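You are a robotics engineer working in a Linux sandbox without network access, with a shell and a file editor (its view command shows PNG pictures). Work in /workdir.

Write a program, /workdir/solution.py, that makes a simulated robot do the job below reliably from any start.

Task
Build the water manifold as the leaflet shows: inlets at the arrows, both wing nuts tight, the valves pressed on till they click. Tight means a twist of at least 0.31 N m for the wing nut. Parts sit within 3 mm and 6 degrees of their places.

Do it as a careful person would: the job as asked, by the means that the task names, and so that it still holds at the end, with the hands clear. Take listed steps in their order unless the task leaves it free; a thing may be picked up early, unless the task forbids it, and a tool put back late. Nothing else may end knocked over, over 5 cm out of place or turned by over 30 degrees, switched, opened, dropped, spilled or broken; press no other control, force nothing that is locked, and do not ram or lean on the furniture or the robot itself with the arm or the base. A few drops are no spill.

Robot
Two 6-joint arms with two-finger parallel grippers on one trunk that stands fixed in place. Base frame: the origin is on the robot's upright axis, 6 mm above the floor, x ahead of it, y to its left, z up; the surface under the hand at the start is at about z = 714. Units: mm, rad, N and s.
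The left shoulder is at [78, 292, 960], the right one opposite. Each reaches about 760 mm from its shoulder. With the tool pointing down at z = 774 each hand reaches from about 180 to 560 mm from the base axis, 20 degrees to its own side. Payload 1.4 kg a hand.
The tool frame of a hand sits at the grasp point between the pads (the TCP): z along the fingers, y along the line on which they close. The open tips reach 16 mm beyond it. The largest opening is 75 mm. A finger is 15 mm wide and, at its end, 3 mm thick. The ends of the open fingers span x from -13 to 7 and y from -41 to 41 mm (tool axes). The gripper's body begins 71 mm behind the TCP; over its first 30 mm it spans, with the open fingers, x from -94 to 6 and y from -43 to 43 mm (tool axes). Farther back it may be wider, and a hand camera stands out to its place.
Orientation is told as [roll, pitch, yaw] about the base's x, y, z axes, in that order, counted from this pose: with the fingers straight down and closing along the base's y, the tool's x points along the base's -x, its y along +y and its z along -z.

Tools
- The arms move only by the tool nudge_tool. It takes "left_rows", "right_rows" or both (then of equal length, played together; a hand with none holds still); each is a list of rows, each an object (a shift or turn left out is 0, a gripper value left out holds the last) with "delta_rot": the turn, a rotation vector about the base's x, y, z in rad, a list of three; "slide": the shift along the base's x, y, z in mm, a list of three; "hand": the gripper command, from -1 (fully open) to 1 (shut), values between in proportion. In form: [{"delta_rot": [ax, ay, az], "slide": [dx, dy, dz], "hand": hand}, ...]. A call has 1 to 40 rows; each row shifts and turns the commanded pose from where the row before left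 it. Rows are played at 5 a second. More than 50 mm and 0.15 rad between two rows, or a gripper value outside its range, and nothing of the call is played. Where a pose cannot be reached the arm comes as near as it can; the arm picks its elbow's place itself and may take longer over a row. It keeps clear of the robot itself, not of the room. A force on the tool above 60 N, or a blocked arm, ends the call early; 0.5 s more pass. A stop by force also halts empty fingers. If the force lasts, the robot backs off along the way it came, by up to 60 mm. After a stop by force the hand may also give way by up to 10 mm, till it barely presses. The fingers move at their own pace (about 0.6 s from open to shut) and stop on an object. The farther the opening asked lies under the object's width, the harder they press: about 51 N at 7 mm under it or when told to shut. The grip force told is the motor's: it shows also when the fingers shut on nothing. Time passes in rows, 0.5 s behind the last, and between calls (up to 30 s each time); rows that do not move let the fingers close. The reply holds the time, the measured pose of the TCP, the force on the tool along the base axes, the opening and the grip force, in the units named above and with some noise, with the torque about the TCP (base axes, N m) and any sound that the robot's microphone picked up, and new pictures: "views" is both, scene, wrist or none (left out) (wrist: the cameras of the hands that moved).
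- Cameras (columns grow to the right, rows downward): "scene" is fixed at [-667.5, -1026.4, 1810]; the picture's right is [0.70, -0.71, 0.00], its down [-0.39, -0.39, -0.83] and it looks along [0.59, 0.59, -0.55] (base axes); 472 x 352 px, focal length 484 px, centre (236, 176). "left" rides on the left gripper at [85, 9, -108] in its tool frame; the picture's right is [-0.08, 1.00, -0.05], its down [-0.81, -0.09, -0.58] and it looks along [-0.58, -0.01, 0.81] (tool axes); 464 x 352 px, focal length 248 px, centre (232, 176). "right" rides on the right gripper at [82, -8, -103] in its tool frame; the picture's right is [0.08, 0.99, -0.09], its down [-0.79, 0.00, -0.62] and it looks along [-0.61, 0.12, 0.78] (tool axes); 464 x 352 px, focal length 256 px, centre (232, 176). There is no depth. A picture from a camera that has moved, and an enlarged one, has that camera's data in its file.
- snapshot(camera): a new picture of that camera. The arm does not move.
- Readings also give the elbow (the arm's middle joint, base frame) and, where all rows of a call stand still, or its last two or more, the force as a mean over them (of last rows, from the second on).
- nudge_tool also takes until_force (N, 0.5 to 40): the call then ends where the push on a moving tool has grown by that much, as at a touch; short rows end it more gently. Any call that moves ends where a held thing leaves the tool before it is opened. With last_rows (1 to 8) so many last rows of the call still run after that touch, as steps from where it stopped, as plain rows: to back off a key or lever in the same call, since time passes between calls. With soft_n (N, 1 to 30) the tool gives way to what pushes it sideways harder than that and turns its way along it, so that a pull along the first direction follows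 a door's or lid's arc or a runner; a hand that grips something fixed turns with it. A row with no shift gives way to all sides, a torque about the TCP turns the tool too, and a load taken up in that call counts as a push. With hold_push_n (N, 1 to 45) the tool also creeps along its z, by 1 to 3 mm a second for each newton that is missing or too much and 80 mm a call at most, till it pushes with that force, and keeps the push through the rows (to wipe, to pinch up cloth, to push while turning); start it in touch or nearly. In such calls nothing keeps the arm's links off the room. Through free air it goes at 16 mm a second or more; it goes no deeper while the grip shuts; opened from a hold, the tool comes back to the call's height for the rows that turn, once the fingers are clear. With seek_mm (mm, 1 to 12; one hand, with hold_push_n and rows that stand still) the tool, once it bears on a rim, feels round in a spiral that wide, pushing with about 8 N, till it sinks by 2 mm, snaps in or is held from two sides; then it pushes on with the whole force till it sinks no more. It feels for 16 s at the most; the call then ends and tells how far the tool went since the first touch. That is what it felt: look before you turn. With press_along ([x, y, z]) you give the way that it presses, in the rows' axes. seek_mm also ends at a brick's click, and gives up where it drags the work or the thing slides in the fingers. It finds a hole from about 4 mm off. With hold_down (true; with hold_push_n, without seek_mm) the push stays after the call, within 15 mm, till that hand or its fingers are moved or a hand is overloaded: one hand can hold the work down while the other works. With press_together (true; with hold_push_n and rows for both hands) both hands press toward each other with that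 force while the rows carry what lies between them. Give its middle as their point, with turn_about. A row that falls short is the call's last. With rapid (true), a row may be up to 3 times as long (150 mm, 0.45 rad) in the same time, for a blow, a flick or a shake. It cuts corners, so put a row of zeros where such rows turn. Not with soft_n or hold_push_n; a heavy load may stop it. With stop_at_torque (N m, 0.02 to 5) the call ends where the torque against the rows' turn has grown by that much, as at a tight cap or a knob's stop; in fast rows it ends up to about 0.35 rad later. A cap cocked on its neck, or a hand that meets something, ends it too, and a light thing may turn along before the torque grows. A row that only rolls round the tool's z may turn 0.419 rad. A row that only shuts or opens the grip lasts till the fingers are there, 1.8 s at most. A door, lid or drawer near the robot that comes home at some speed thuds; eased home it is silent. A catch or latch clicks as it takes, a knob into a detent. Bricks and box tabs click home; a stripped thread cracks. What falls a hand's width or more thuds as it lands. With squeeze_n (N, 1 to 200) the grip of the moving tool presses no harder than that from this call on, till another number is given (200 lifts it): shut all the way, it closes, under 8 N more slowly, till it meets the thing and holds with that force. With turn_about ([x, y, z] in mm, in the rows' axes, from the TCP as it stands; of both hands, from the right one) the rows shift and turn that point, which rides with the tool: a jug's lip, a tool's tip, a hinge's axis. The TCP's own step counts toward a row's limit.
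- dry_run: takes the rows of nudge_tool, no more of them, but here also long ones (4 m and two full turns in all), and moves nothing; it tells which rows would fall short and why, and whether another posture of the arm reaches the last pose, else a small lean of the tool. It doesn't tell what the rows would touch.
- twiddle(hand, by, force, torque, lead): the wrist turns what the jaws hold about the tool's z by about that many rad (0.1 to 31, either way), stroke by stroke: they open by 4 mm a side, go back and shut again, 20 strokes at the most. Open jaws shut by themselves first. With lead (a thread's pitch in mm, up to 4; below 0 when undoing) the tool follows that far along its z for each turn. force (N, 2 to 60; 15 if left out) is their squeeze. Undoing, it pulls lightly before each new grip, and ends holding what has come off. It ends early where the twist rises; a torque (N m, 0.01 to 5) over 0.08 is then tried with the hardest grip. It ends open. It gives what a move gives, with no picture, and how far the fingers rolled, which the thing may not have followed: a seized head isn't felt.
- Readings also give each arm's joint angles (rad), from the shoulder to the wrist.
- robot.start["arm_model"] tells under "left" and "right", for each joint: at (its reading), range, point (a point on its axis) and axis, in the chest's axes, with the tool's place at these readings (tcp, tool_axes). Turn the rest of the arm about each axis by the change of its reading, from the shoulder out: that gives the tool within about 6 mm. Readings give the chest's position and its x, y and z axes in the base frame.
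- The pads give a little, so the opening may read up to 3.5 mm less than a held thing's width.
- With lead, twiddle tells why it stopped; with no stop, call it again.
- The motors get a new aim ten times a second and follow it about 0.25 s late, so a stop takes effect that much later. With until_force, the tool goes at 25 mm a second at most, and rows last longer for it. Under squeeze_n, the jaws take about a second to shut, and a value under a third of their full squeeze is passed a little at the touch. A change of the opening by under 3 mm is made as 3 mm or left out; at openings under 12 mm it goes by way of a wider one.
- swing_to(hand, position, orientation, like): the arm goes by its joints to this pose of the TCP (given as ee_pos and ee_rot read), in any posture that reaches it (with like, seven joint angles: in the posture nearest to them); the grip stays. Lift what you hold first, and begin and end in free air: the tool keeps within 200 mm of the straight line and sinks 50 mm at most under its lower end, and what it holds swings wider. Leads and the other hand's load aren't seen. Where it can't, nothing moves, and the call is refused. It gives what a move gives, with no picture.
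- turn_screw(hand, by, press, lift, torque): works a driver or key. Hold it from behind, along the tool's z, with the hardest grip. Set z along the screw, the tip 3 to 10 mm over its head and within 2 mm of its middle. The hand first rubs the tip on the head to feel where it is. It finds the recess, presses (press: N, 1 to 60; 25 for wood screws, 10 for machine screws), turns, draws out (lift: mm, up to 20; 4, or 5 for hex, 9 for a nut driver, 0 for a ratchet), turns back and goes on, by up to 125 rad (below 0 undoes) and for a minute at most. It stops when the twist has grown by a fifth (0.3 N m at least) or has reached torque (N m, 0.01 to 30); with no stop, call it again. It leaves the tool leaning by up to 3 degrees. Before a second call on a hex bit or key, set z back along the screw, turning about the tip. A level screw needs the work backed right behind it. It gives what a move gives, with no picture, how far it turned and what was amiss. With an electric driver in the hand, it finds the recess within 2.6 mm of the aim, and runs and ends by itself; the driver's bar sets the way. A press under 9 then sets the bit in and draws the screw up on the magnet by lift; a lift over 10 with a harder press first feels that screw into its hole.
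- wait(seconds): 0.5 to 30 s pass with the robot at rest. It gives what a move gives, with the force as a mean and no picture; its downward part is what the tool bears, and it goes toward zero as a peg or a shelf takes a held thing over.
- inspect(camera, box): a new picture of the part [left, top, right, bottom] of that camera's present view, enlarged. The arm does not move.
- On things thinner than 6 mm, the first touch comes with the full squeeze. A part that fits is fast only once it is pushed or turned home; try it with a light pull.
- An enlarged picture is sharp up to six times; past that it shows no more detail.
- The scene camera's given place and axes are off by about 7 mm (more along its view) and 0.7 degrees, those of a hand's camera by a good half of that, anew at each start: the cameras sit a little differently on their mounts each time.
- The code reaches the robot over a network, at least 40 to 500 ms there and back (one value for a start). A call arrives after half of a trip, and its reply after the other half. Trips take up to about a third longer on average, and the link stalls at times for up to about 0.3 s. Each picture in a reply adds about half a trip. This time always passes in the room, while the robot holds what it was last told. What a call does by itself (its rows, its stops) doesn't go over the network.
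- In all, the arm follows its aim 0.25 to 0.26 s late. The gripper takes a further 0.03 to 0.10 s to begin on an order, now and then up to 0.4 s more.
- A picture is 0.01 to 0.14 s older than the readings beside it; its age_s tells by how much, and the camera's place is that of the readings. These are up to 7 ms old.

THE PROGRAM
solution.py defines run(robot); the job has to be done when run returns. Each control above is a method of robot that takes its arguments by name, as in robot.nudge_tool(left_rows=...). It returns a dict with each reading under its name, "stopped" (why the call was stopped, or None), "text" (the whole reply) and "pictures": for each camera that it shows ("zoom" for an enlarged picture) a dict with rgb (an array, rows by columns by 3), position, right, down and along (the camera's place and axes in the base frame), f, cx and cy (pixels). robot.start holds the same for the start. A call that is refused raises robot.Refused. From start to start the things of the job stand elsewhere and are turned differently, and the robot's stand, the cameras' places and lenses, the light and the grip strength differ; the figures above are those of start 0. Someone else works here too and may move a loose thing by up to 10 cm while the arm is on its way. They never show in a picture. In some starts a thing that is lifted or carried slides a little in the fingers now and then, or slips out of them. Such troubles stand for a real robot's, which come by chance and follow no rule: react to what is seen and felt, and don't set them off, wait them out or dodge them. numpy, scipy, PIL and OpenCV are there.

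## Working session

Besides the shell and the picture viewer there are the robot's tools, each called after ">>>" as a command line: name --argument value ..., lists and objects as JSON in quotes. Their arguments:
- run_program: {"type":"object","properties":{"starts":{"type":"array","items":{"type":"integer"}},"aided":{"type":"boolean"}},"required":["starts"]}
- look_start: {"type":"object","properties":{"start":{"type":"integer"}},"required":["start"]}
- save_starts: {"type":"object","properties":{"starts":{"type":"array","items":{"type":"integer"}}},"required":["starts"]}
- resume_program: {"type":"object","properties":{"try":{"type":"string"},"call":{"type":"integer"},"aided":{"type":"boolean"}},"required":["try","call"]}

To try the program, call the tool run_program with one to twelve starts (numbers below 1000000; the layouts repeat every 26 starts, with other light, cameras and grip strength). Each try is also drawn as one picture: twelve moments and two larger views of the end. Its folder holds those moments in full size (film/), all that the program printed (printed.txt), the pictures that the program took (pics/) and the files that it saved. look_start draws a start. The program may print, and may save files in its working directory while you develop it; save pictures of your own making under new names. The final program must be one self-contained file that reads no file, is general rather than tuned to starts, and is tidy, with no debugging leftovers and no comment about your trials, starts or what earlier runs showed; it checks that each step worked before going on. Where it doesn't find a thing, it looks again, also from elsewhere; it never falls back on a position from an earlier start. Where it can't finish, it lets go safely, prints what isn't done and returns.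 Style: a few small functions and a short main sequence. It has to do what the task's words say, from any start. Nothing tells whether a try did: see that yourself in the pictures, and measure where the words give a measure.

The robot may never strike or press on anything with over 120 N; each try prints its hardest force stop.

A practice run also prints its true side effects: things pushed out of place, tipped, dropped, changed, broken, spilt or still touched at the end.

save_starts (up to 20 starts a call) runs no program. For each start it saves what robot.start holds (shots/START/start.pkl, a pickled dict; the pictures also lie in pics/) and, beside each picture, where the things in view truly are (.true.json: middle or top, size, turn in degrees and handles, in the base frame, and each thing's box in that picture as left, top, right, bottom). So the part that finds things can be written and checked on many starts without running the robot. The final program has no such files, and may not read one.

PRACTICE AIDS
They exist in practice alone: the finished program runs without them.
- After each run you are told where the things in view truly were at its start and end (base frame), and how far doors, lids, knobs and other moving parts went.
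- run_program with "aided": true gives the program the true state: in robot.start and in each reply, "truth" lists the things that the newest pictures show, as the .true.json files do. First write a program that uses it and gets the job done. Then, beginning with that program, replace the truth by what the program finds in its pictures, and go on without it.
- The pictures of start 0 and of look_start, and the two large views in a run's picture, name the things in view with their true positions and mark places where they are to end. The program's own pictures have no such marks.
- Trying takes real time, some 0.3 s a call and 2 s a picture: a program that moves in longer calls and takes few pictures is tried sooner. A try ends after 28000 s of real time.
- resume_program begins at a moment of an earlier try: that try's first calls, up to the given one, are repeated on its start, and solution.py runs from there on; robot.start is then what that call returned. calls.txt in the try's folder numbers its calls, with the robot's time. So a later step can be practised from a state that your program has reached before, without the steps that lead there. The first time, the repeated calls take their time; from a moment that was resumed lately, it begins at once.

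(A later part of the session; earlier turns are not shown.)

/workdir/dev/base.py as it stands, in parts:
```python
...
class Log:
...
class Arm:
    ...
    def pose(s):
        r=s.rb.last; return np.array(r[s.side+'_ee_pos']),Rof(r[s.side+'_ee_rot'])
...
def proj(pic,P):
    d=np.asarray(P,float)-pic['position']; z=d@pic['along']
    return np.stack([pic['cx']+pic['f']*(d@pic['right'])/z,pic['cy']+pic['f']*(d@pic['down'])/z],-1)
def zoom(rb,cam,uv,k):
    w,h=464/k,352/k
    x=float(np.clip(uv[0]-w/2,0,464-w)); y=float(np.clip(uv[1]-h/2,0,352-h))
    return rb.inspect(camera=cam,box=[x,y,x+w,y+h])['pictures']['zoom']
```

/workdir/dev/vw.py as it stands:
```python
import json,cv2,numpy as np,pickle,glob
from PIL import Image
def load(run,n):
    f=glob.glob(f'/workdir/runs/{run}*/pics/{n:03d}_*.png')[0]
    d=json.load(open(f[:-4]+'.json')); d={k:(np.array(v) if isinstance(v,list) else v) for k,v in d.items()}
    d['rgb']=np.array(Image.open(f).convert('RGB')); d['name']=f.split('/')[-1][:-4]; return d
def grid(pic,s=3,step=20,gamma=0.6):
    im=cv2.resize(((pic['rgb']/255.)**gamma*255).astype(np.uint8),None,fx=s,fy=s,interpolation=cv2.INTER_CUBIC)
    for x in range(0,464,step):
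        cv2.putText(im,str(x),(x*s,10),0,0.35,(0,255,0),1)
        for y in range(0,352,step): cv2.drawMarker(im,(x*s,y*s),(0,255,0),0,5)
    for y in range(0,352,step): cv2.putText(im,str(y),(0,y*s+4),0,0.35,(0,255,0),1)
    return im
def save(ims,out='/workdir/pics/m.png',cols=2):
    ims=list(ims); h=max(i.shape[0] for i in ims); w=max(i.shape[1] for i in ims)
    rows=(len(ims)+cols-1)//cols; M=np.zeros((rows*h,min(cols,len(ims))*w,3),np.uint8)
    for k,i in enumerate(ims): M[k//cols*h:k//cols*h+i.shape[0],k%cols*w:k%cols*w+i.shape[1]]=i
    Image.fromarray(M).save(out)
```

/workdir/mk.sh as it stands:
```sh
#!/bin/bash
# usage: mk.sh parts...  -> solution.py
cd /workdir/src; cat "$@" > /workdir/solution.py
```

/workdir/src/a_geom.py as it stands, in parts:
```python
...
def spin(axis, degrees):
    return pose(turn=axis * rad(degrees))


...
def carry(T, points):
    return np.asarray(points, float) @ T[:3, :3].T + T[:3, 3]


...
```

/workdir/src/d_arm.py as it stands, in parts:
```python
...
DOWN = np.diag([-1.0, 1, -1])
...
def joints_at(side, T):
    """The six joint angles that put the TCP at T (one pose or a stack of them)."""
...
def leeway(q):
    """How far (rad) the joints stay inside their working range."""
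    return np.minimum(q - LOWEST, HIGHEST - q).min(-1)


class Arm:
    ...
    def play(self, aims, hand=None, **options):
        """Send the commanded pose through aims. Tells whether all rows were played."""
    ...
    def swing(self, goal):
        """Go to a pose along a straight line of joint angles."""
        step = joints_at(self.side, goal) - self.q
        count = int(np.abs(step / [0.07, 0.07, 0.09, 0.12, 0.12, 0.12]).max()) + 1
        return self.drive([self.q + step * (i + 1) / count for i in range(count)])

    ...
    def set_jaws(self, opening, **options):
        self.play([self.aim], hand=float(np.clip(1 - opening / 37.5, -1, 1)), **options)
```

```bash
cd /workdir/dev; cat > an11.py <<'E'
import pickle,numpy as np
np.set_printoptions(precision=1,suppress=True,linewidth=170)
for run in('009_start3','009_start8'):
    rec=pickle.load(open(f'../runs/{run}/rec.pkl','rb'))
    print(run,len(rec))
    for j in range(6):
        print('joint',j,' idle rms',np.round(1000*np.std([r[4][j] for r in rec if r[3][j]==0]),2))
        for s in('left','right'):
          for sg in(1,-1):
            d=np.array([(r[3][j]*sg*1000,r[4][j]*sg*1000,r[2],r[1]) for r in rec if r[0]==s and r[3][j]*sg>0])
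            m=d[d[:,1]>0.6]
            th=m[:,0]-m[:,1]
            still=d[d[:,1]<=0.6]
            print('   ',s[0],sg,'n',len(d),'moved',len(m),'thr n2 %.1f±%.1f'%(th[m[:,2]==2].mean(),th[m[:,2]==2].std()) if (m[:,2]==2).any() else '', 'n4 %.1f±%.1f'%(th[m[:,2]==4].mean(),th[m[:,2]==4].std()) if (m[:,2]==4).any() else '','max still %.1f'%(still[:,0].max() if len(still) else 0), 'slope %.2f'%np.polyfit(m[:,0],m[:,1],1)[0] if len(m)>3 else '')
E
python3 an11.py; cat ../src/x_cal.py
```

```text
009_start3 360
joint 0  idle rms 0.78
    l 1 n 34 moved 10 thr n2 6.4±3.1 n4 6.4±1.3 max still 14.7 slope 0.06
    l -1 n 38 moved 16 thr n2 7.9±2.3 n4 7.7±2.8 max still 14.7 slope 0.20
    r 1 n 38 moved 11 thr n2 10.9±1.0 n4 7.8±2.5 max still 12.3 slope -0.00
    r -1 n 29 moved 13 thr n2 7.8±0.7 n4 8.7±2.2 max still 13.6 slope 0.10
joint 1  idle rms 0.85
    l 1 n 22 moved 18 thr n2 25.1±4.7 n4 23.7±3.2 max still 20.4 slope 0.39
    l -1 n 50 moved 12 thr n2 26.7±7.1 n4 25.4±3.3 max still 36.3 slope 0.26
    r 1 n 28 moved 12 thr n2 23.8±5.2 n4 21.4±5.4 max still 31.7 slope 0.44
    r -1 n 44 moved 17 thr n2 25.4±9.8 n4 26.5±6.2 max still 33.2 slope 0.20
joint 2  idle rms 1.49
    l 1 n 6 moved 6 thr n2 4.2±0.0 n4 6.8±3.7 max still 0.0 slope 0.70
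    l -1 n 71 moved 34 thr n2 17.3±5.5 n4 16.6±5.5 max still 29.0 slope 0.06
    r 1 n 14 moved 12 thr n2 10.9±5.0 n4 10.7±2.7 max still 13.4 slope 0.90
    r -1 n 52 moved 29 thr n2 16.4±4.4 n4 18.6±5.1 max still 27.1 slope 0.23
joint 3  idle rms 1.45
    l 1 n 50 moved 31 thr n2 16.6±3.2 n4 16.6±4.0 max still 23.6 slope 0.43
    l -1 n 30 moved 27 thr n2 14.6±3.3 n4 11.8±3.1 max still 14.6 slope 0.48
    r 1 n 54 moved 33 thr n2 16.4±4.8 n4 16.3±4.8 max still 26.7 slope 0.32
    r -1 n 23 moved 20 thr n2 15.7±3.3 n4 11.2±4.1 max still 16.0 slope 0.65
joint 4  idle rms 0.94
    l 1 n 41 moved 35 thr n2 17.1±3.9 n4 15.8±2.1 max still 19.3 slope 0.29
    l -1 n 37 moved 26 thr n2 15.3±3.6 n4 14.8±2.5 max still 20.3 slope 0.49
    r 1 n 36 moved 21 thr n2 17.0±3.7 n4 15.8±1.9 max still 19.8 slope 0.41
    r -1 n 31 moved 23 thr n2 15.7±4.2 n4 17.7±3.2 max still 20.9 slope 0.29
joint 5  idle rms 0.92
    l 1 n 41 moved 31 thr n2 15.8±2.1 n4 13.9±1.4 max still 15.9 slope 0.89
    l -1 n 28 moved 25 thr n2 13.9±1.9 n4 12.7±2.7 max still 14.3 slope 0.70
    r 1 n 42 moved 30 thr n2 18.0±2.8 n4 17.4±4.0 max still 19.8 slope 0.29
    r -1 n 26 moved 20 thr n2 17.0±3.4 n4 16.3±1.7 max still 21.0 slope 0.67
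009_start8 360
joint 0  idle rms 0.77
    l 1 n 34 moved 20 thr n2 7.9±3.1 n4 6.9±2.5 max still 12.3 slope 0.14
    l -1 n 38 moved 16 thr n2 8.4±3.0 n4 9.4±2.3 max still 14.7 slope 0.11
    r 1 n 38 moved 13 thr n2 8.5±2.5 n4 6.0±3.5 max still 13.1 slope -0.07
    r -1 n 29 moved 17 thr n2 8.9±2.1 n4 8.9±3.0 max still 12.7 slope 0.04
joint 1  idle rms 0.95
    l 1 n 16 moved 10 thr n2 22.7±3.4 n4 21.4±4.9 max still 27.8 slope 0.52
    l -1 n 56 moved 17 thr n2 24.5±7.0 n4 26.0±3.8 max still 36.3 slope 0.09
    r 1 n 27 moved 13 thr n2 21.2±4.7 n4 22.6±4.1 max still 30.8 slope 0.54
    r -1 n 45 moved 19 thr n2 21.7±6.2 n4 27.2±6.3 max still 33.2 slope 0.21
joint 2  idle rms 1.44
    l 1 n 36 moved 26 thr n2 15.0±3.0 n4 13.2±4.1 max still 29.0 slope 0.56
    l -1 n 41 moved 29 thr n2 16.4±3.8 n4 13.9±2.7 max still 22.2 slope 0.52
    r 1 n 15 moved 13 thr n2 15.7±3.7 n4 13.7±3.8 max still 12.4 slope 0.60
    r -1 n 51 moved 25 thr n2 17.8±4.7 n4 18.3±3.8 max still 22.2 slope 0.26
joint 3  idle rms 1.43
    l 1 n 34 moved 24 thr n2 15.3±3.3 n4 14.9±3.1 max still 14.6 slope 0.54
    l -1 n 46 moved 30 thr n2 19.2±3.7 n4 16.3±3.8 max still 23.6 slope 0.22
    r 1 n 36 moved 22 thr n2 17.3±3.0 n4 14.0±3.5 max still 24.9 slope 0.52
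    r -1 n 41 moved 29 thr n2 15.7±3.7 n4 15.9±3.4 max still 25.8 slope 0.47
joint 4  idle rms 0.95
    l 1 n 40 moved 35 thr n2 16.4±3.4 n4 16.4±2.7 max still 23.2 slope 0.36
    l -1 n 38 moved 28 thr n2 16.0±3.7 n4 14.4±2.9 max still 21.5 slope 0.36
    r 1 n 36 moved 22 thr n2 16.0±3.8 n4 17.2±2.1 max still 22.9 slope 0.25
    r -1 n 31 moved 21 thr n2 17.2±4.1 n4 19.1±3.9 max still 22.4 slope 0.22
joint 5  idle rms 0.96
    l 1 n 34 moved 29 thr n2 16.0±2.0 n4 14.1±2.4 max still 14.8 slope 0.78
    l -1 n 35 moved 30 thr n2 14.2±2.4 n4 13.6±2.6 max still 14.3 slope 0.67
    r 1 n 45 moved 27 thr n2 19.5±4.2 n4 18.3±2.7 max still 22.3 slope 0.32
    r -1 n 23 moved 18 thr n2 17.6±2.9 n4 15.7±1.2 max still 21.0 slope 0.74

import sys; sys.path.insert(0,'/workdir/dev')
from base import Log
import pickle
np.set_printoptions(precision=2,suppress=True,linewidth=170)
def run(robot):
    rb=Log(robot); arms={s:Arm(rb,s) for s in SIDES}
    T={t['name']:t for t in robot.start['truth']}
    c=np.mean([T[k]['centre'] for k in('red manifold bar','blue manifold bar')],0)-[0,0,23]
    rng=np.random.default_rng(int(c.sum())); rec=[]
    home=lambda s:pose((250,380*SIDES[s],1000),DOWN)
    for s,A in arms.items(): A.swing(home(s))
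    for s,A in arms.items():
        cam=inv(A.tool)@np.eye(4); n=0
        while n<14:
            G=pose(c+rng.uniform((-220,-250,130),(0,250,260)),spin(Z,rng.uniform(-130,130))[:3,:3]@spin(Y,rng.uniform(-35,40))[:3,:3]@spin(X,rng.uniform(-20,20))[:3,:3]@DOWN)
            q=joints_at(s,G)
            eye=carry(G,(83,0,-105)); look=G[:3,:3]@unit(np.array([-.35,0,.93]))
            if leeway(q)<0.02 or unit(c-eye)@look<0.93 or G[0,3]<230: continue
            path=[tool_at(s,A.q+(q-A.q)*t) for t in np.linspace(0,1,15)]
            pts=np.vstack([carry(P,[(0,0,16),(-94,40,-71),(-94,-40,-71),(110,0,-100)]) for P in path])
            if pts[:,2].min()<c[2]+100 or pts[:,0].max()>c[0]+130: continue
            n+=1; A.swing(G); e=[between(A.tool,G)]
            for k in range(5):
                A.drive([q]); e.append(between(A.tool,G))
            print(s,'pos',np.linalg.norm(np.array(e)[:,:3],axis=1),'ang',57*np.linalg.norm(np.array(e)[:,3:],axis=1),'lead',(A.lead*1e3).round().tolist())
            A.play([A.aim],views='wrist'); rec.append((s,rb.n-1))
        A.swing(home(s))
    pickle.dump((c,rec),open('rec.pkl','wb'))
```

```bash
cd /workdir; ls runs/006_start0/pics/*.png | xargs -n1 basename | tr '\n' ' '; cd dev; python3 -c "
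from vw import *
save([cv2.resize(((load('006',n)['rgb']/255.)**.7*255).astype(np.uint8),None,fx=1.3,fy=1.3,interpolation=cv2.INTER_CUBIC) for n in range(26,32)],cols=3)"
```

```text
000_left.png 000_right.png 000_scene.png 003_right.png 004_zoom.png 005_zoom.png 007_zoom.png 008_zoom.png 010_right.png 011_zoom.png 012_zoom.png 013_zoom.png 015_right.png 016_zoom.png 017_zoom.png 018_zoom.png 021_right.png 022_zoom.png 023_zoom.png 024_zoom.png 026_right.png 027_zoom.png 028_zoom.png 029_zoom.png 030_zoom.png 031_zoom.png 032_zoom.png 035_right.png 036_zoom.png 038_right.png 039_zoom.png 042_right.png 043_zoom.png 045_right.png 046_zoom.png 050_left.png 051_zoom.png 052_zoom.png 053_zoom.png 056_left.png 057_zoom.png 058_zoom.png 059_zoom.png 061_left.png 062_zoom.png 063_zoom.png 065_left.png 067_zoom.png 
```

View /workdir/pics/m.png

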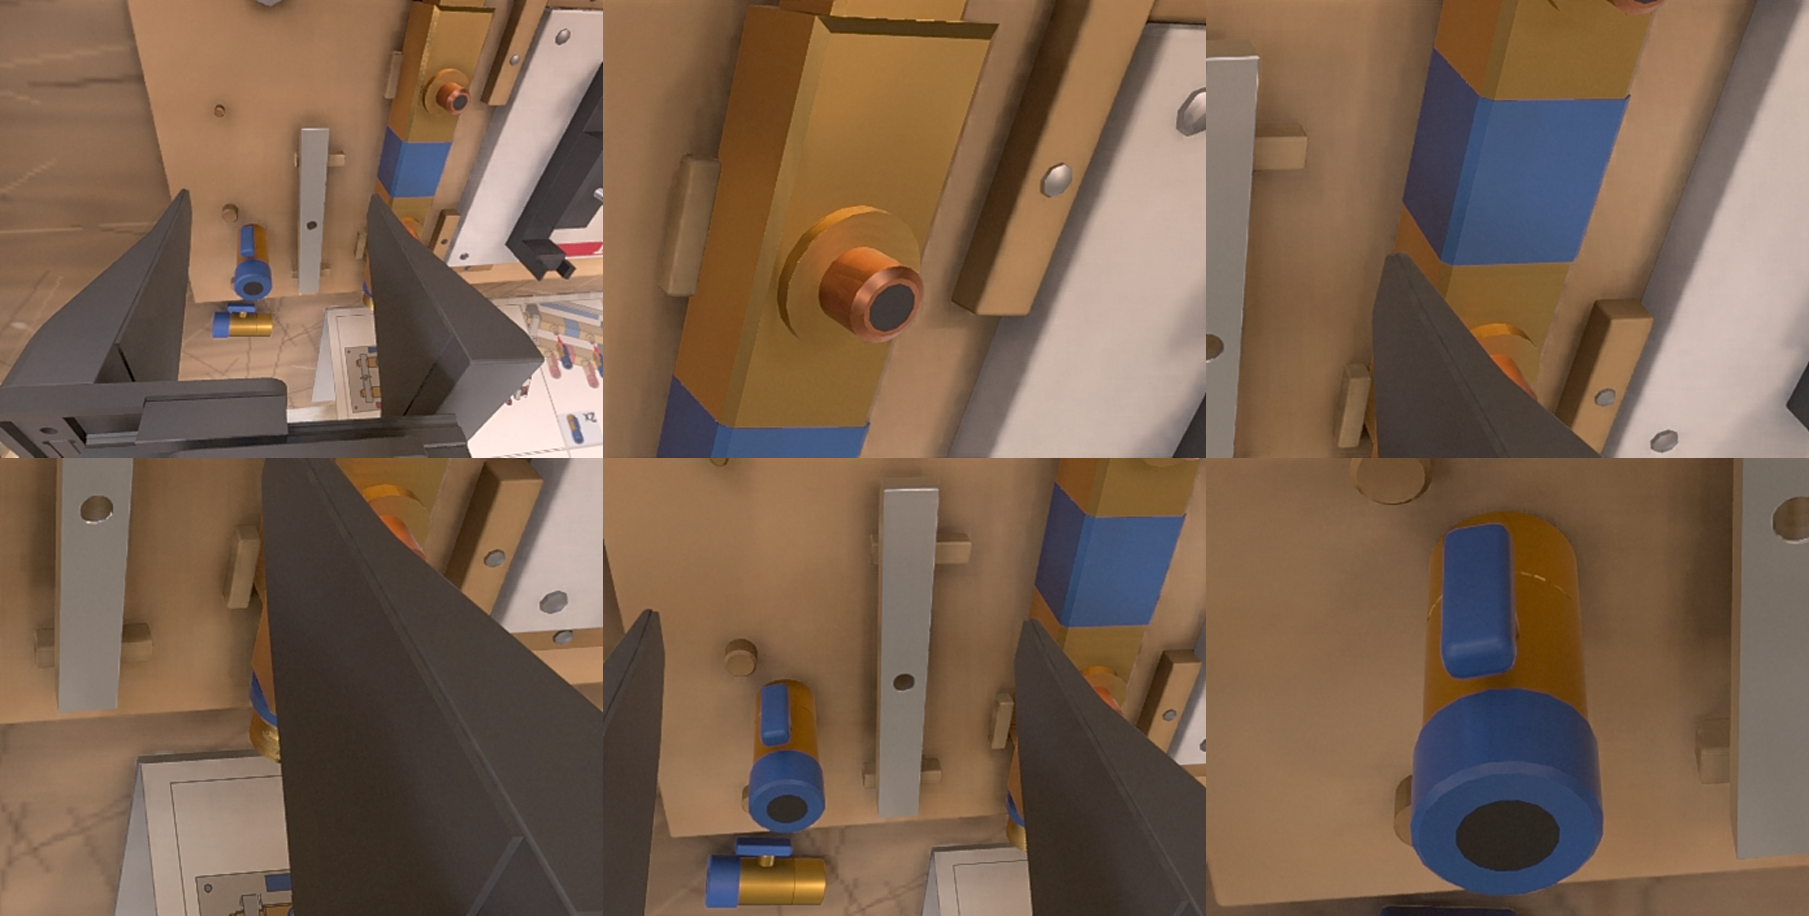

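```bash
cd /workdir/dev; python3 -c "
from vw import *
save([cv2.resize(((load('006',n)['rgb']/255.)**.7*255).astype(np.uint8),None,fx=1.0,fy=1.0,interpolation=cv2.INTER_CUBIC) for n in (32,10,11,12,13,15,16,17,18,21,22,23,24,50,51,52)],cols=4)"
```

```text
(no output)
```

View /workdir/pics/m.png

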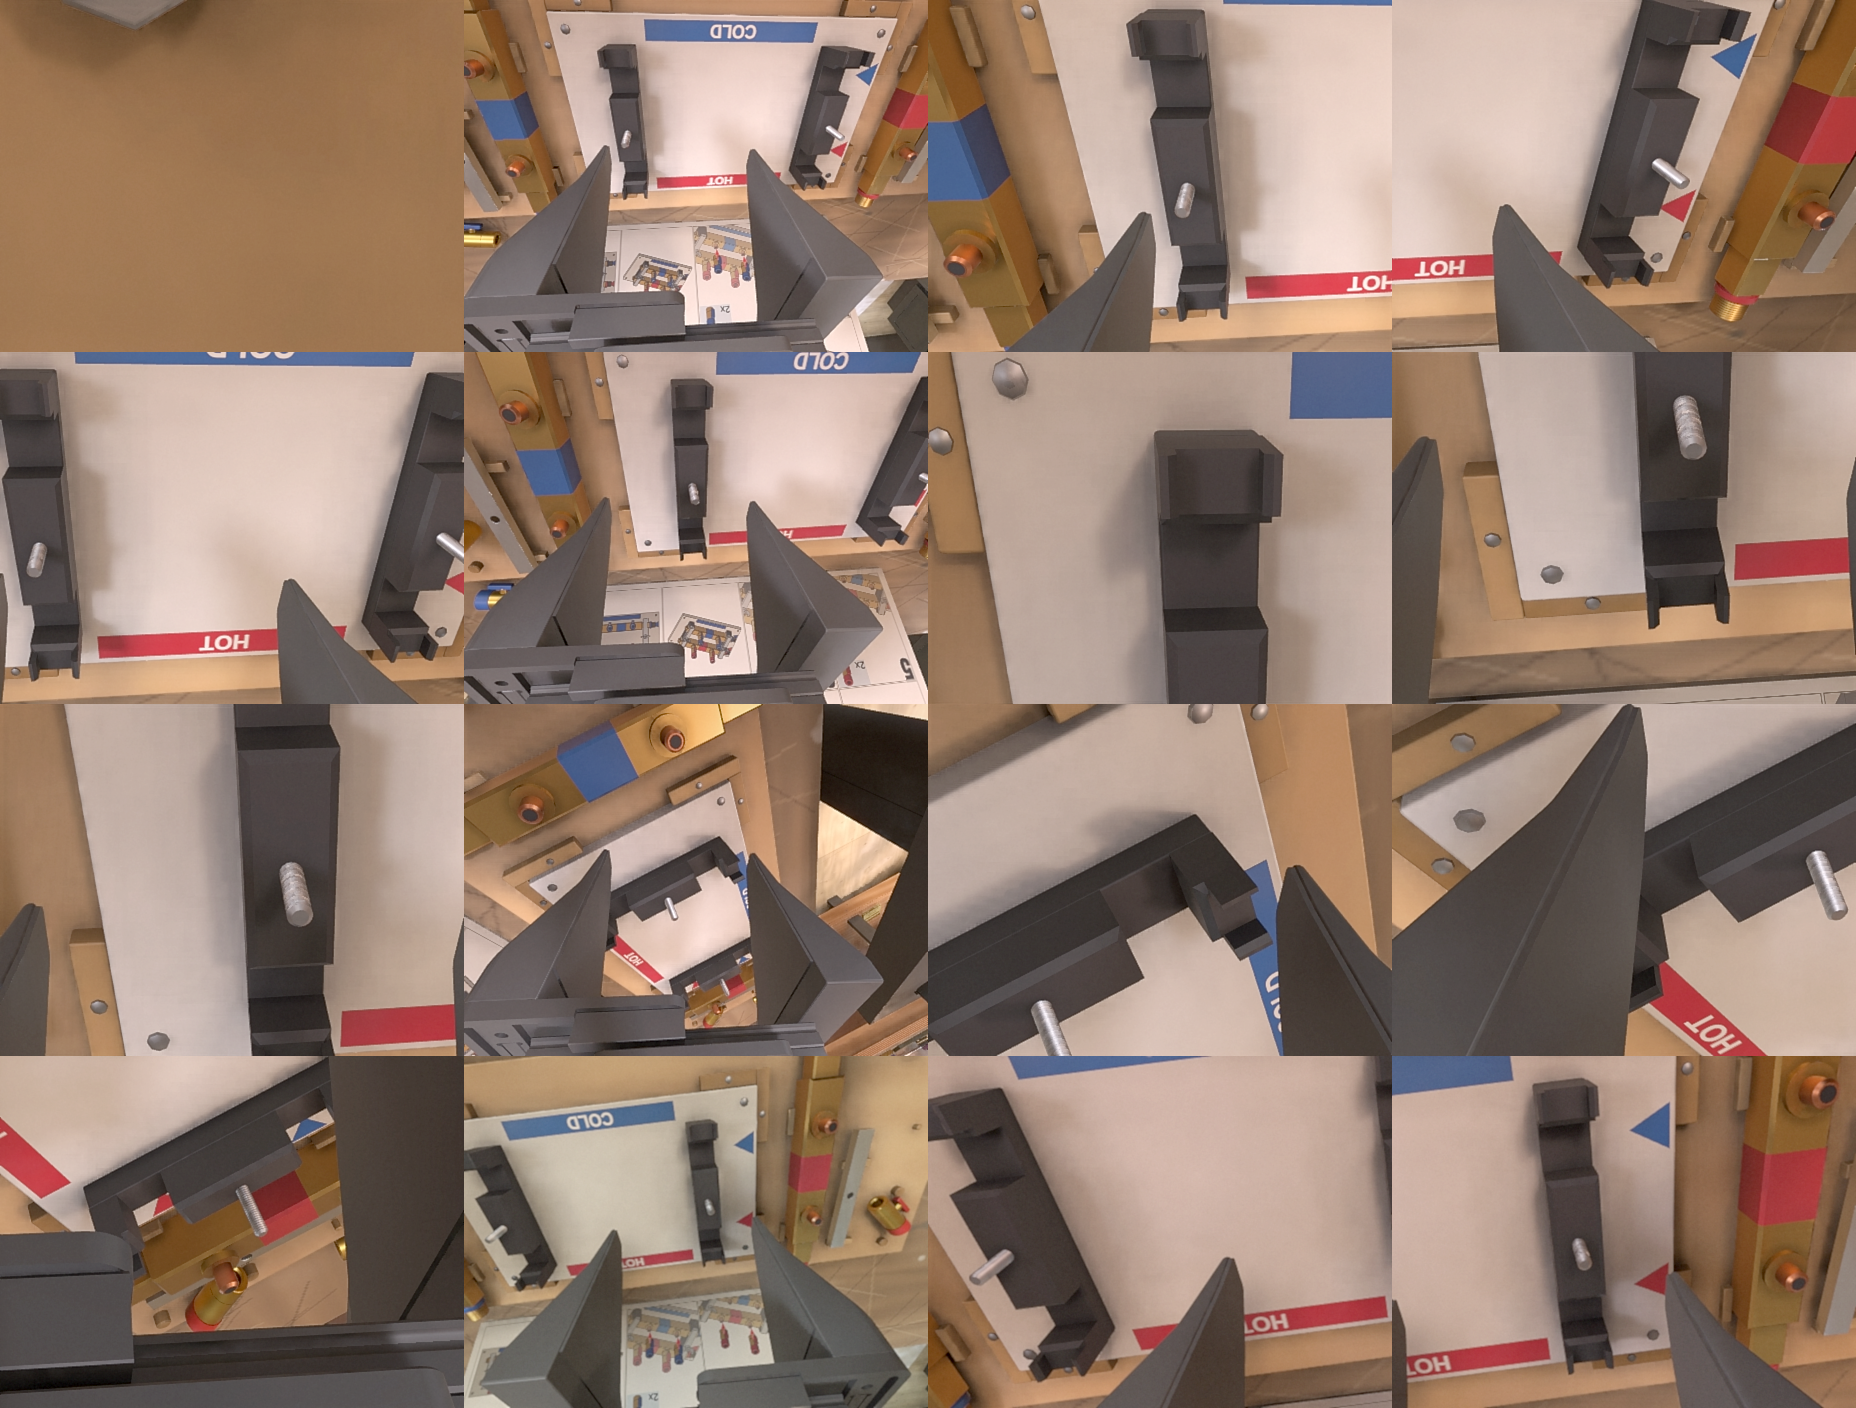

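```bash
cd /workdir; cat > src/x_pics.py <<'E'

import sys; sys.path.insert(0,'/workdir/dev')
from base import Log, proj, zoom
import pickle
def shot(rb,s,pts,k=3):
    p=rb.snapshot(camera=s)['pictures'][s]; n=rb.n-1
    for P in pts:
        uv=proj(p,P)
        if 0<uv[0]<464 and 0<uv[1]<352: zoom(rb,s,uv,k)
    print(s,n,rb.n-1)
def ori(yaw,lean=0): return spin(Z,yaw)[:3,:3]@spin(Y,lean)[:3,:3]@DOWN
def run(robot):
    rb=Log(robot); L,R=Arm(rb,'left'),Arm(rb,'right')
    T={t['name']:t for t in robot.start['truth']}
    b=np.array(T['blue manifold bar']['centre']); r=np.array(T['red manifold bar']['centre'])
    L.swing(pose((250,380,1000),DOWN))
    along=lambda c:[c+(x,0,0) for x in(-105,-50,0,50,105)]
    for p,o in(((0,20,110),ori(-80,10)),((0,-60,100),ori(70,-5)),((-40,0,90),ori(0,15))):
        R.swing(pose(b+p,o)); shot(rb,'right',along(b))
    R.swing(pose((330,-150,1000),DOWN)); 
    for o in(75,50,25,0):
        R.set_jaws(o); R.play([R.aim]*3); print(R.opening)
        shot(rb,'right',[carry(R.tool,(0,y,0)) for y in sorted({-o/2,o/2})],3)
    R.set_jaws(75)
    # the right gripper seen by the left camera
    for gp,go in(((400,-60,900),ori(0)),((400,-60,900),ori(80)),((400,-60,900),ori(-80))):
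        R.swing(pose(gp,go))
        for lp,lo in(((400,110,1000),ori(-90,-50)),):
            G=pose(lp,lo); print(leeway(joints_at('left',G)),joints_at('left',G))
            L.swing(G); shot(rb,'left',[carry(R.tool,(-10,0,-20)),carry(R.tool,(0,0,-110))],2)
    L.swing(pose((330,200,1000),DOWN))
    for o in(75,50,25,0):
        L.set_jaws(o); L.play([L.aim]*3); print(L.opening)
        shot(rb,'left',[carry(L.tool,(0,y,0)) for y in sorted({-o/2,o/2})],3)
E
cd dev; python3 -c "
from eng import *
def ori(yaw,lean=0): return spin(Z,yaw)[:3,:3]@spin(Y,lean)[:3,:3]@DOWN
for lp,lo in(((400,110,1000),ori(-90,-50)),((400,150,900),ori(-90,-50)),((400,150,900),ori(-60,-50)),((330,130,900),ori(-60,-50))):
    q=joints_at('left',pose(lp,lo));print(q,leeway(q),lo[:,2])
b=np.array([416,-237,752.])
for p,o in(((0,20,110),ori(-80,10)),((0,-60,100),ori(70,-5)),((-40,0,90),ori(0,15))):
    q=joints_at('right',pose(b+p,o));print(q,leeway(q),o[:,2])
"
```

```text
[-0.26  0.22  1.61  1.01 -0.83  1.18] 0.47262639405880225 [ 0.   -0.77 -0.64]
[-0.15  0.3   1.91  0.75 -0.86  1.34] 0.5404786800062544 [ 0.   -0.77 -0.64]
[-0.22  0.05  2.29  0.13 -0.6   0.61] 0.6143298382582021 [ 0.38 -0.66 -0.64]
[-0.37 -0.21  2.53  0.07 -0.5   0.48] 0.37029703591974217 [ 0.38 -0.66 -0.64]
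[0.03 0.47 1.76 0.94 0.17 1.43] 0.5441800318135974 [-0.03  0.17 -0.98]
[ 0.08  0.45  1.78  0.88  0.08 -1.14] 0.6044911266050723 [ 0.03  0.08 -1.  ]
[0.16 0.71 1.49 1.2  0.04 0.15] 0.284935395369488 [-0.26  0.   -0.97]
```

```bash
cd /workdir; sed -i 's/((400,110,1000),ori(-90,-50))/((400,115,960),ori(-90,-45))/' src/x_pics.py; ./mk.sh a_geom.py d_arm.py x_pics.py
```

```text
(no output)
```

>>> run_program --starts '[0]' --aided true

```text
start 0: the program ran to its end; ended at 59 s after 78 calls; force stops 0; side effects: none; picture: runs/010_start0/film.png
truly, at the start (base frame, mm): red manifold bar middle [402.0, 173.0, 752.0], turned -178.0 degrees; blue manifold bar middle [415.0, -237.0, 752.0], turned -178.0 degrees; clamp strap middle [426.0, 224.0, 742.0], turned 89.0 degrees; clamp strap middle [455.0, -297.0, 742.0], turned 93.0 degrees; wing nut middle [288.0, 261.0, 736.0], turned -115.0 degrees; wing nut middle [318.0, -321.0, 736.0], turned -37.0 degrees; red valve middle [340.0, 351.0, 724.0], turned -89.0 degrees; red valve middle [457.0, 287.0, 739.0], turned 144.0 degrees; blue valve middle [472.0, -338.0, 756.0], turned -80.0 degrees; blue valve middle [583.0, -347.0, 724.0], turned -16.0 degrees; manifold backboard middle [409.0, -32.0, 763.0], turned -88.0 degrees; manifold job board middle [409.0, -32.0, 726.0], turned -88.0 degrees; work light middle [158.0, -712.0, 882.0], turned -42.0 degrees
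truly, at the end (base frame, mm): red manifold bar middle [402.0, 173.0, 752.0], turned -178.0 degrees; blue manifold bar middle [415.0, -237.0, 752.0], turned -178.0 degrees; clamp strap middle [426.0, 224.0, 742.0], turned 89.0 degrees; clamp strap middle [455.0, -297.0, 742.0], turned 93.0 degrees; wing nut middle [288.0, 261.0, 736.0], turned -115.0 degrees; wing nut middle [318.0, -321.0, 736.0], turned -37.0 degrees; red valve middle [340.0, 351.0, 724.0], turned -89.0 degrees; red valve middle [457.0, 287.0, 739.0], turned 144.0 degrees; blue valve middle [472.0, -338.0, 756.0], turned -80.0 degrees; blue valve middle [583.0, -347.0, 724.0], turned -16.0 degrees; manifold backboard middle [409.0, -32.0, 763.0], turned -88.0 degrees; manifold job board middle [409.0, -32.0, 726.0], turned -88.0 degrees; manifold leaflet middle [674.0, -54.0, 846.0], turned -89.0 degrees
right 3 8
right 10 15
right 17 22
74.9
right 26 28
50.0
right 31 33
24.8
right 36 38
0.0
right 41 42
0.5639952851442929 [-0.28  0.25  1.71  0.92 -0.75  1.18]
left 46 48
0.5639952851442929 [-0.28  0.25  1.71  0.92 -0.75  1.18]
left 51 53
0.5639952851442929 [-0.28  0.25  1.71  0.92 -0.75  1.18]
left 56 58
74.9
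left 62 64
50.0
left 67 69
24.8
left 72 74
0.0
left 77 78
```

```bash
cd /workdir/dev; python3 -c "
from vw import *
save([((load('010',n)['rgb']/255.)**.7*255).astype(np.uint8) for n in (3,4,5,6,7,8,10,11,12,15,17,18,46,47,51,56)],cols=4)"
```

```text
Traceback (most recent call last):
  File "<string>", line 3, in <module>
    save([((load('010',n)['rgb']/255.)**.7*255).astype(np.uint8) for n in (3,4,5,6,7,8,10,11,12,15,17,18,46,47,51,56)],cols=4)
            ~~~~^^^^^^^^^
  File "/workdir/dev/vw.py", line 4, in load
    f=glob.glob(f'/workdir/runs/{run}*/pics/{n:03d}_*.png')[0]
      ~~~~~~~~~~~~~~~~~~~~~~~~~~~~~~~~~~~~~~~~~~~~~~~~~~~~~^^^
IndexError: list index out of range
```

View /workdir/pics/m.png

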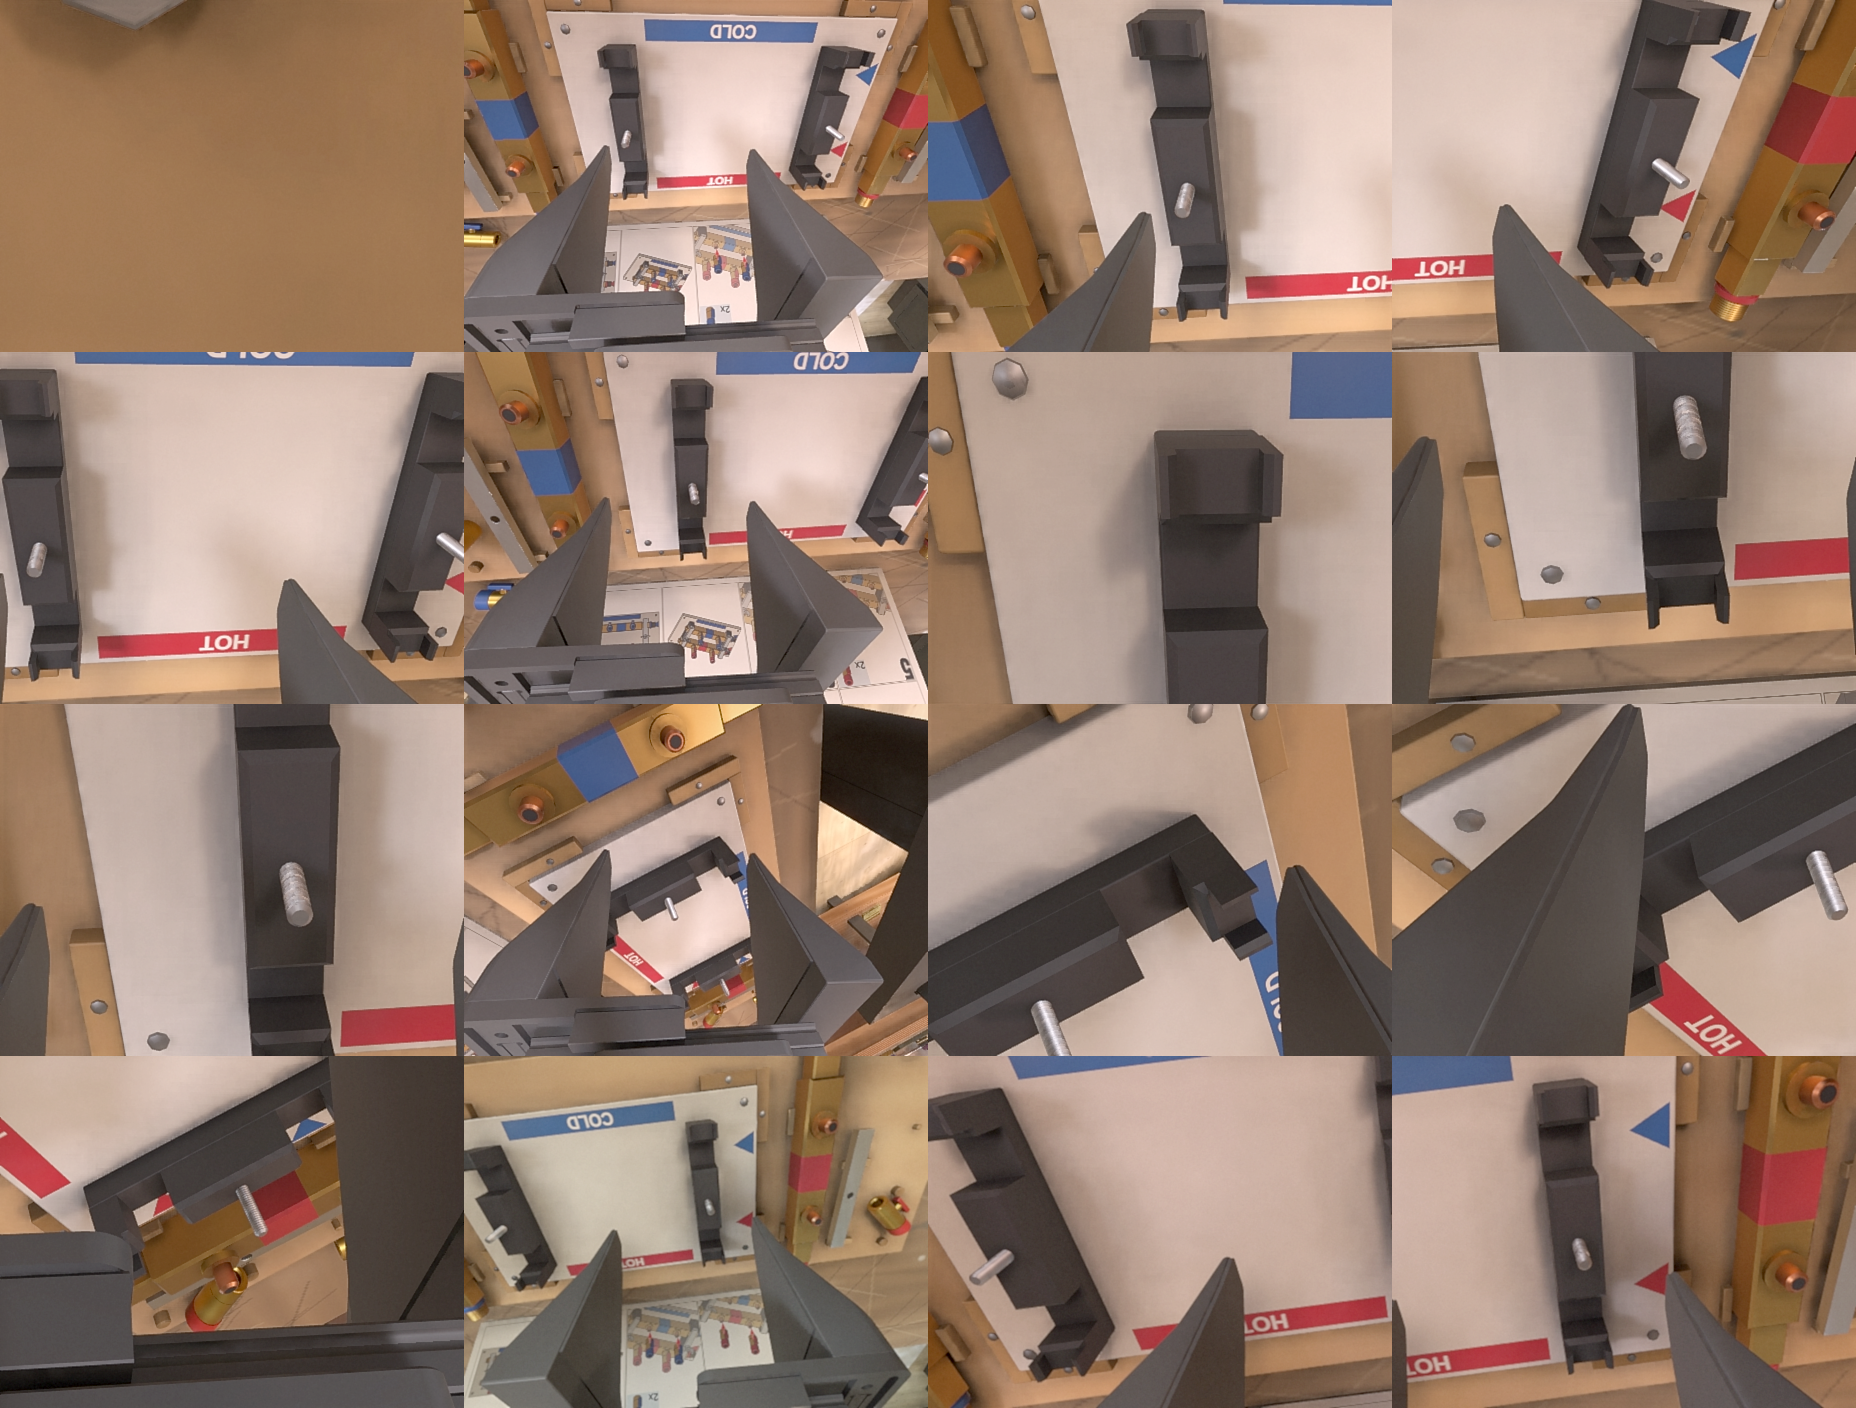

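```bash
cd /workdir/dev; ls ../runs/010_start0/pics/*.png | xargs -n1 basename | tr '\n' ' '; cat >> vw.py <<'E'
def reply(run,n):
    return pickle.load(open(glob.glob(f'/workdir/runs/{run}*/log/{n:04d}.pkl')[0],'rb'))[2]
def load(run,n,cam=None):
    ps=reply(run,n)['pictures']; k=cam or list(ps)[0]; d=dict(ps[k]); d['name']='%03d_%s'%(n,k); return d
def gam(p,s=1,g=.7):
    im=cv2.resize(((p['rgb']/255.)**g*255).astype(np.uint8),None,fx=s,fy=s,interpolation=cv2.INTER_CUBIC)
    cv2.putText(im,p.get('name',''),(3,12),0,0.45,(255,255,0),1); return im
E
python3 -c "
from vw import *
save([gam(load('010',n)) for n in (3,4,5,6,7,8,10,11,12,15,17,18,46,47,51,56)],cols=4)"
```

```text
000_left.png 000_right.png 000_scene.png 004_right.png 005_zoom.png 006_zoom.png 007_zoom.png 008_zoom.png 009_zoom.png 012_right.png 013_zoom.png 014_zoom.png 015_zoom.png 016_zoom.png 017_zoom.png 019_right.png 020_zoom.png 021_zoom.png 022_zoom.png 023_zoom.png 024_zoom.png 029_right.png 030_zoom.png 031_zoom.png 034_right.png 035_zoom.png 036_zoom.png 040_right.png 041_zoom.png 042_zoom.png 045_right.png 046_zoom.png 051_left.png 052_zoom.png 053_zoom.png 057_left.png 058_zoom.png 059_zoom.png 063_left.png 064_zoom.png 065_zoom.png 070_left.png 071_zoom.png 072_zoom.png 075_left.png 076_zoom.png 077_zoom.png 081_left.png 082_zoom.png 083_zoom.png 086_left.png 087_zoom.png 
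```

View /workdir/pics/m.png

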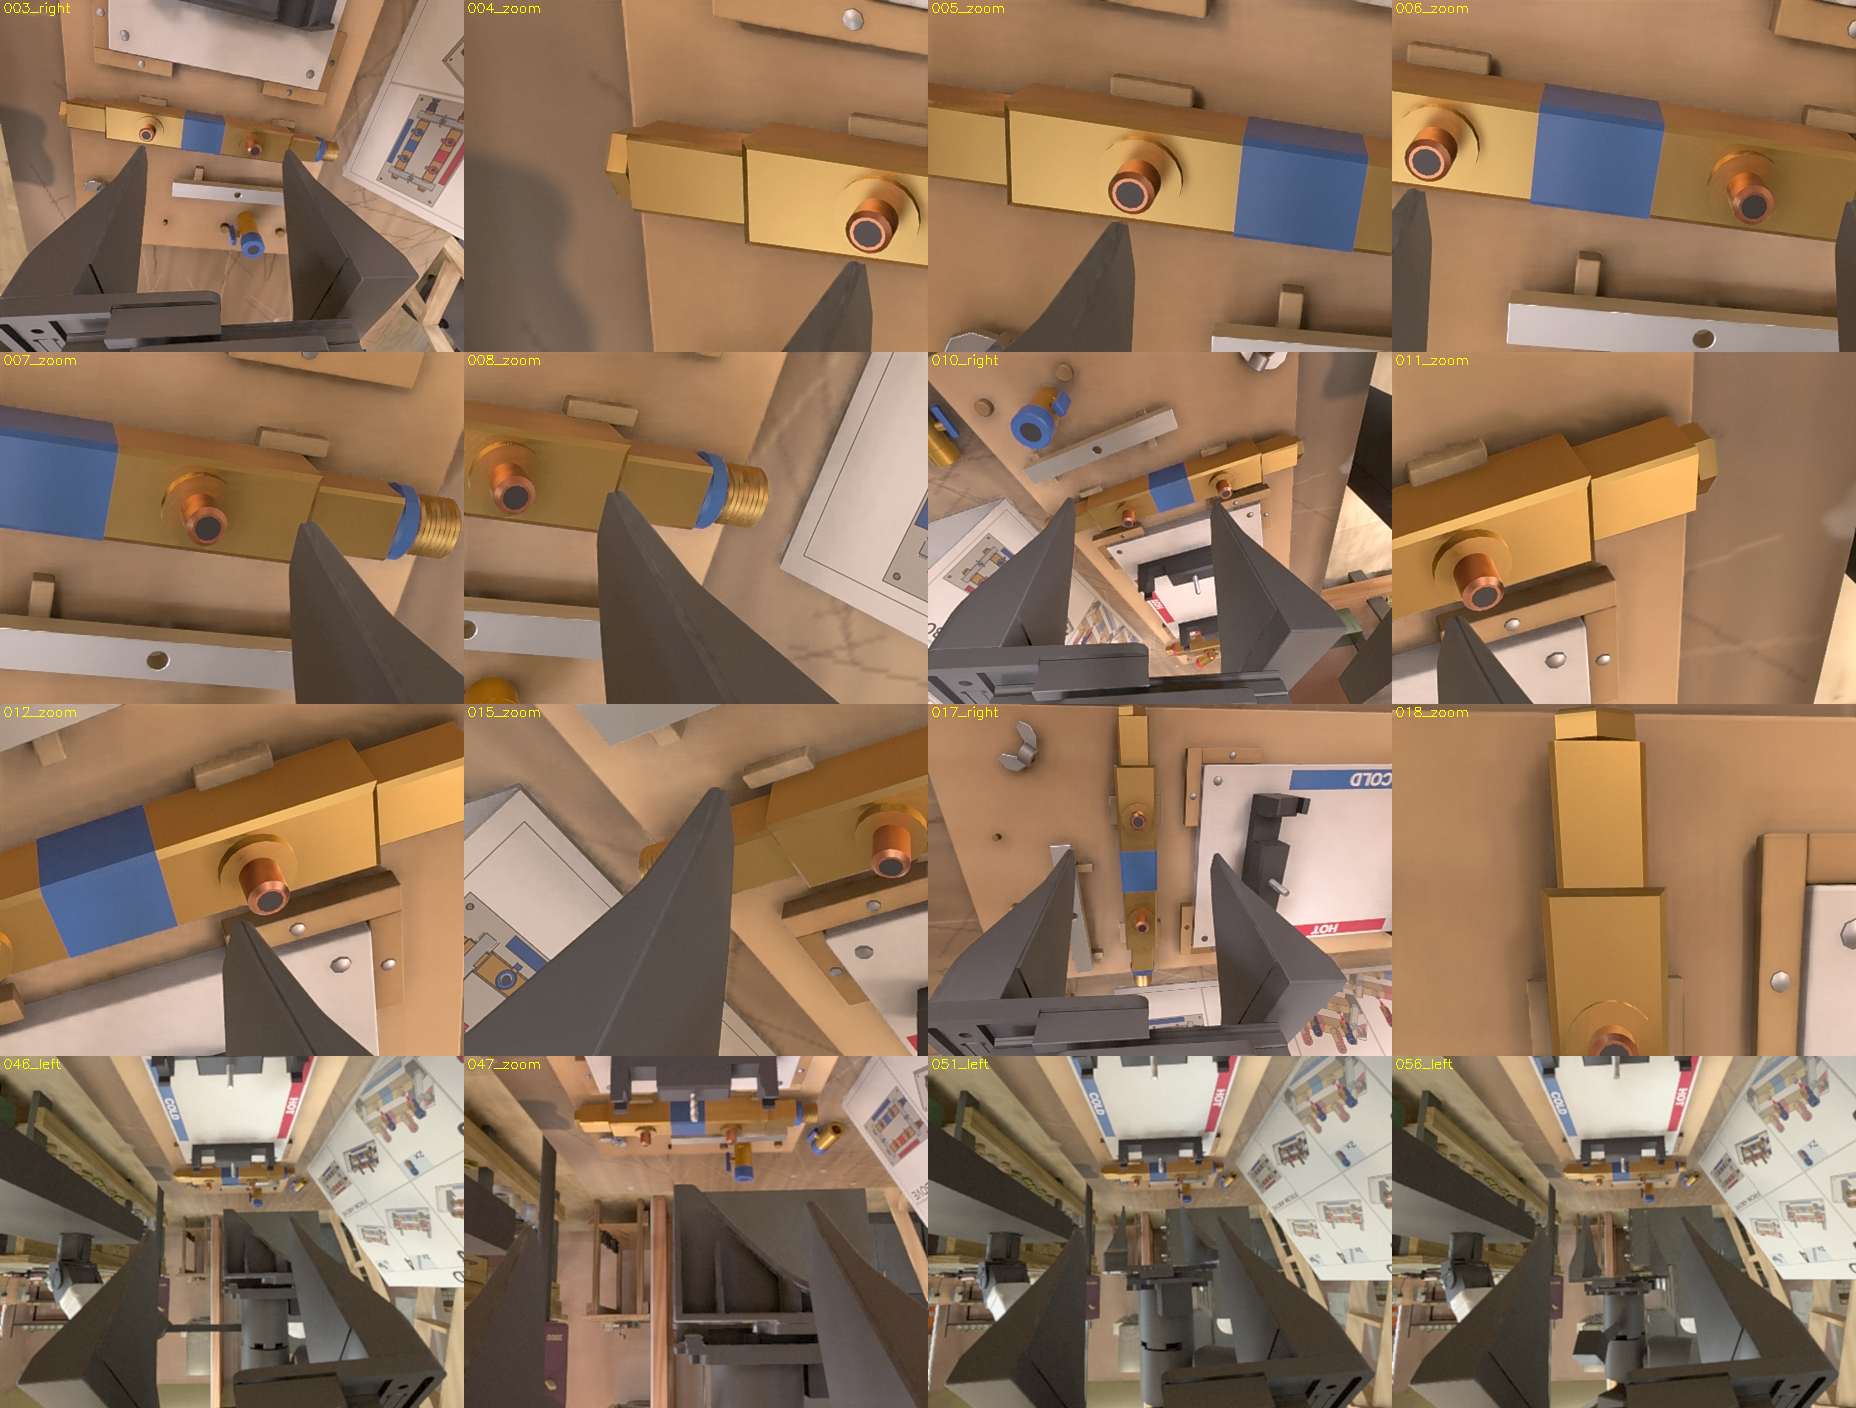

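```bash
cd /workdir/dev; python3 -c "
from vw import *
save([cv2.rotate(gam(load('010',n),1.35,.5),cv2.ROTATE_180) for n in (47,52,57,48,53,58)],cols=3)"
```

```text
(no output)
```

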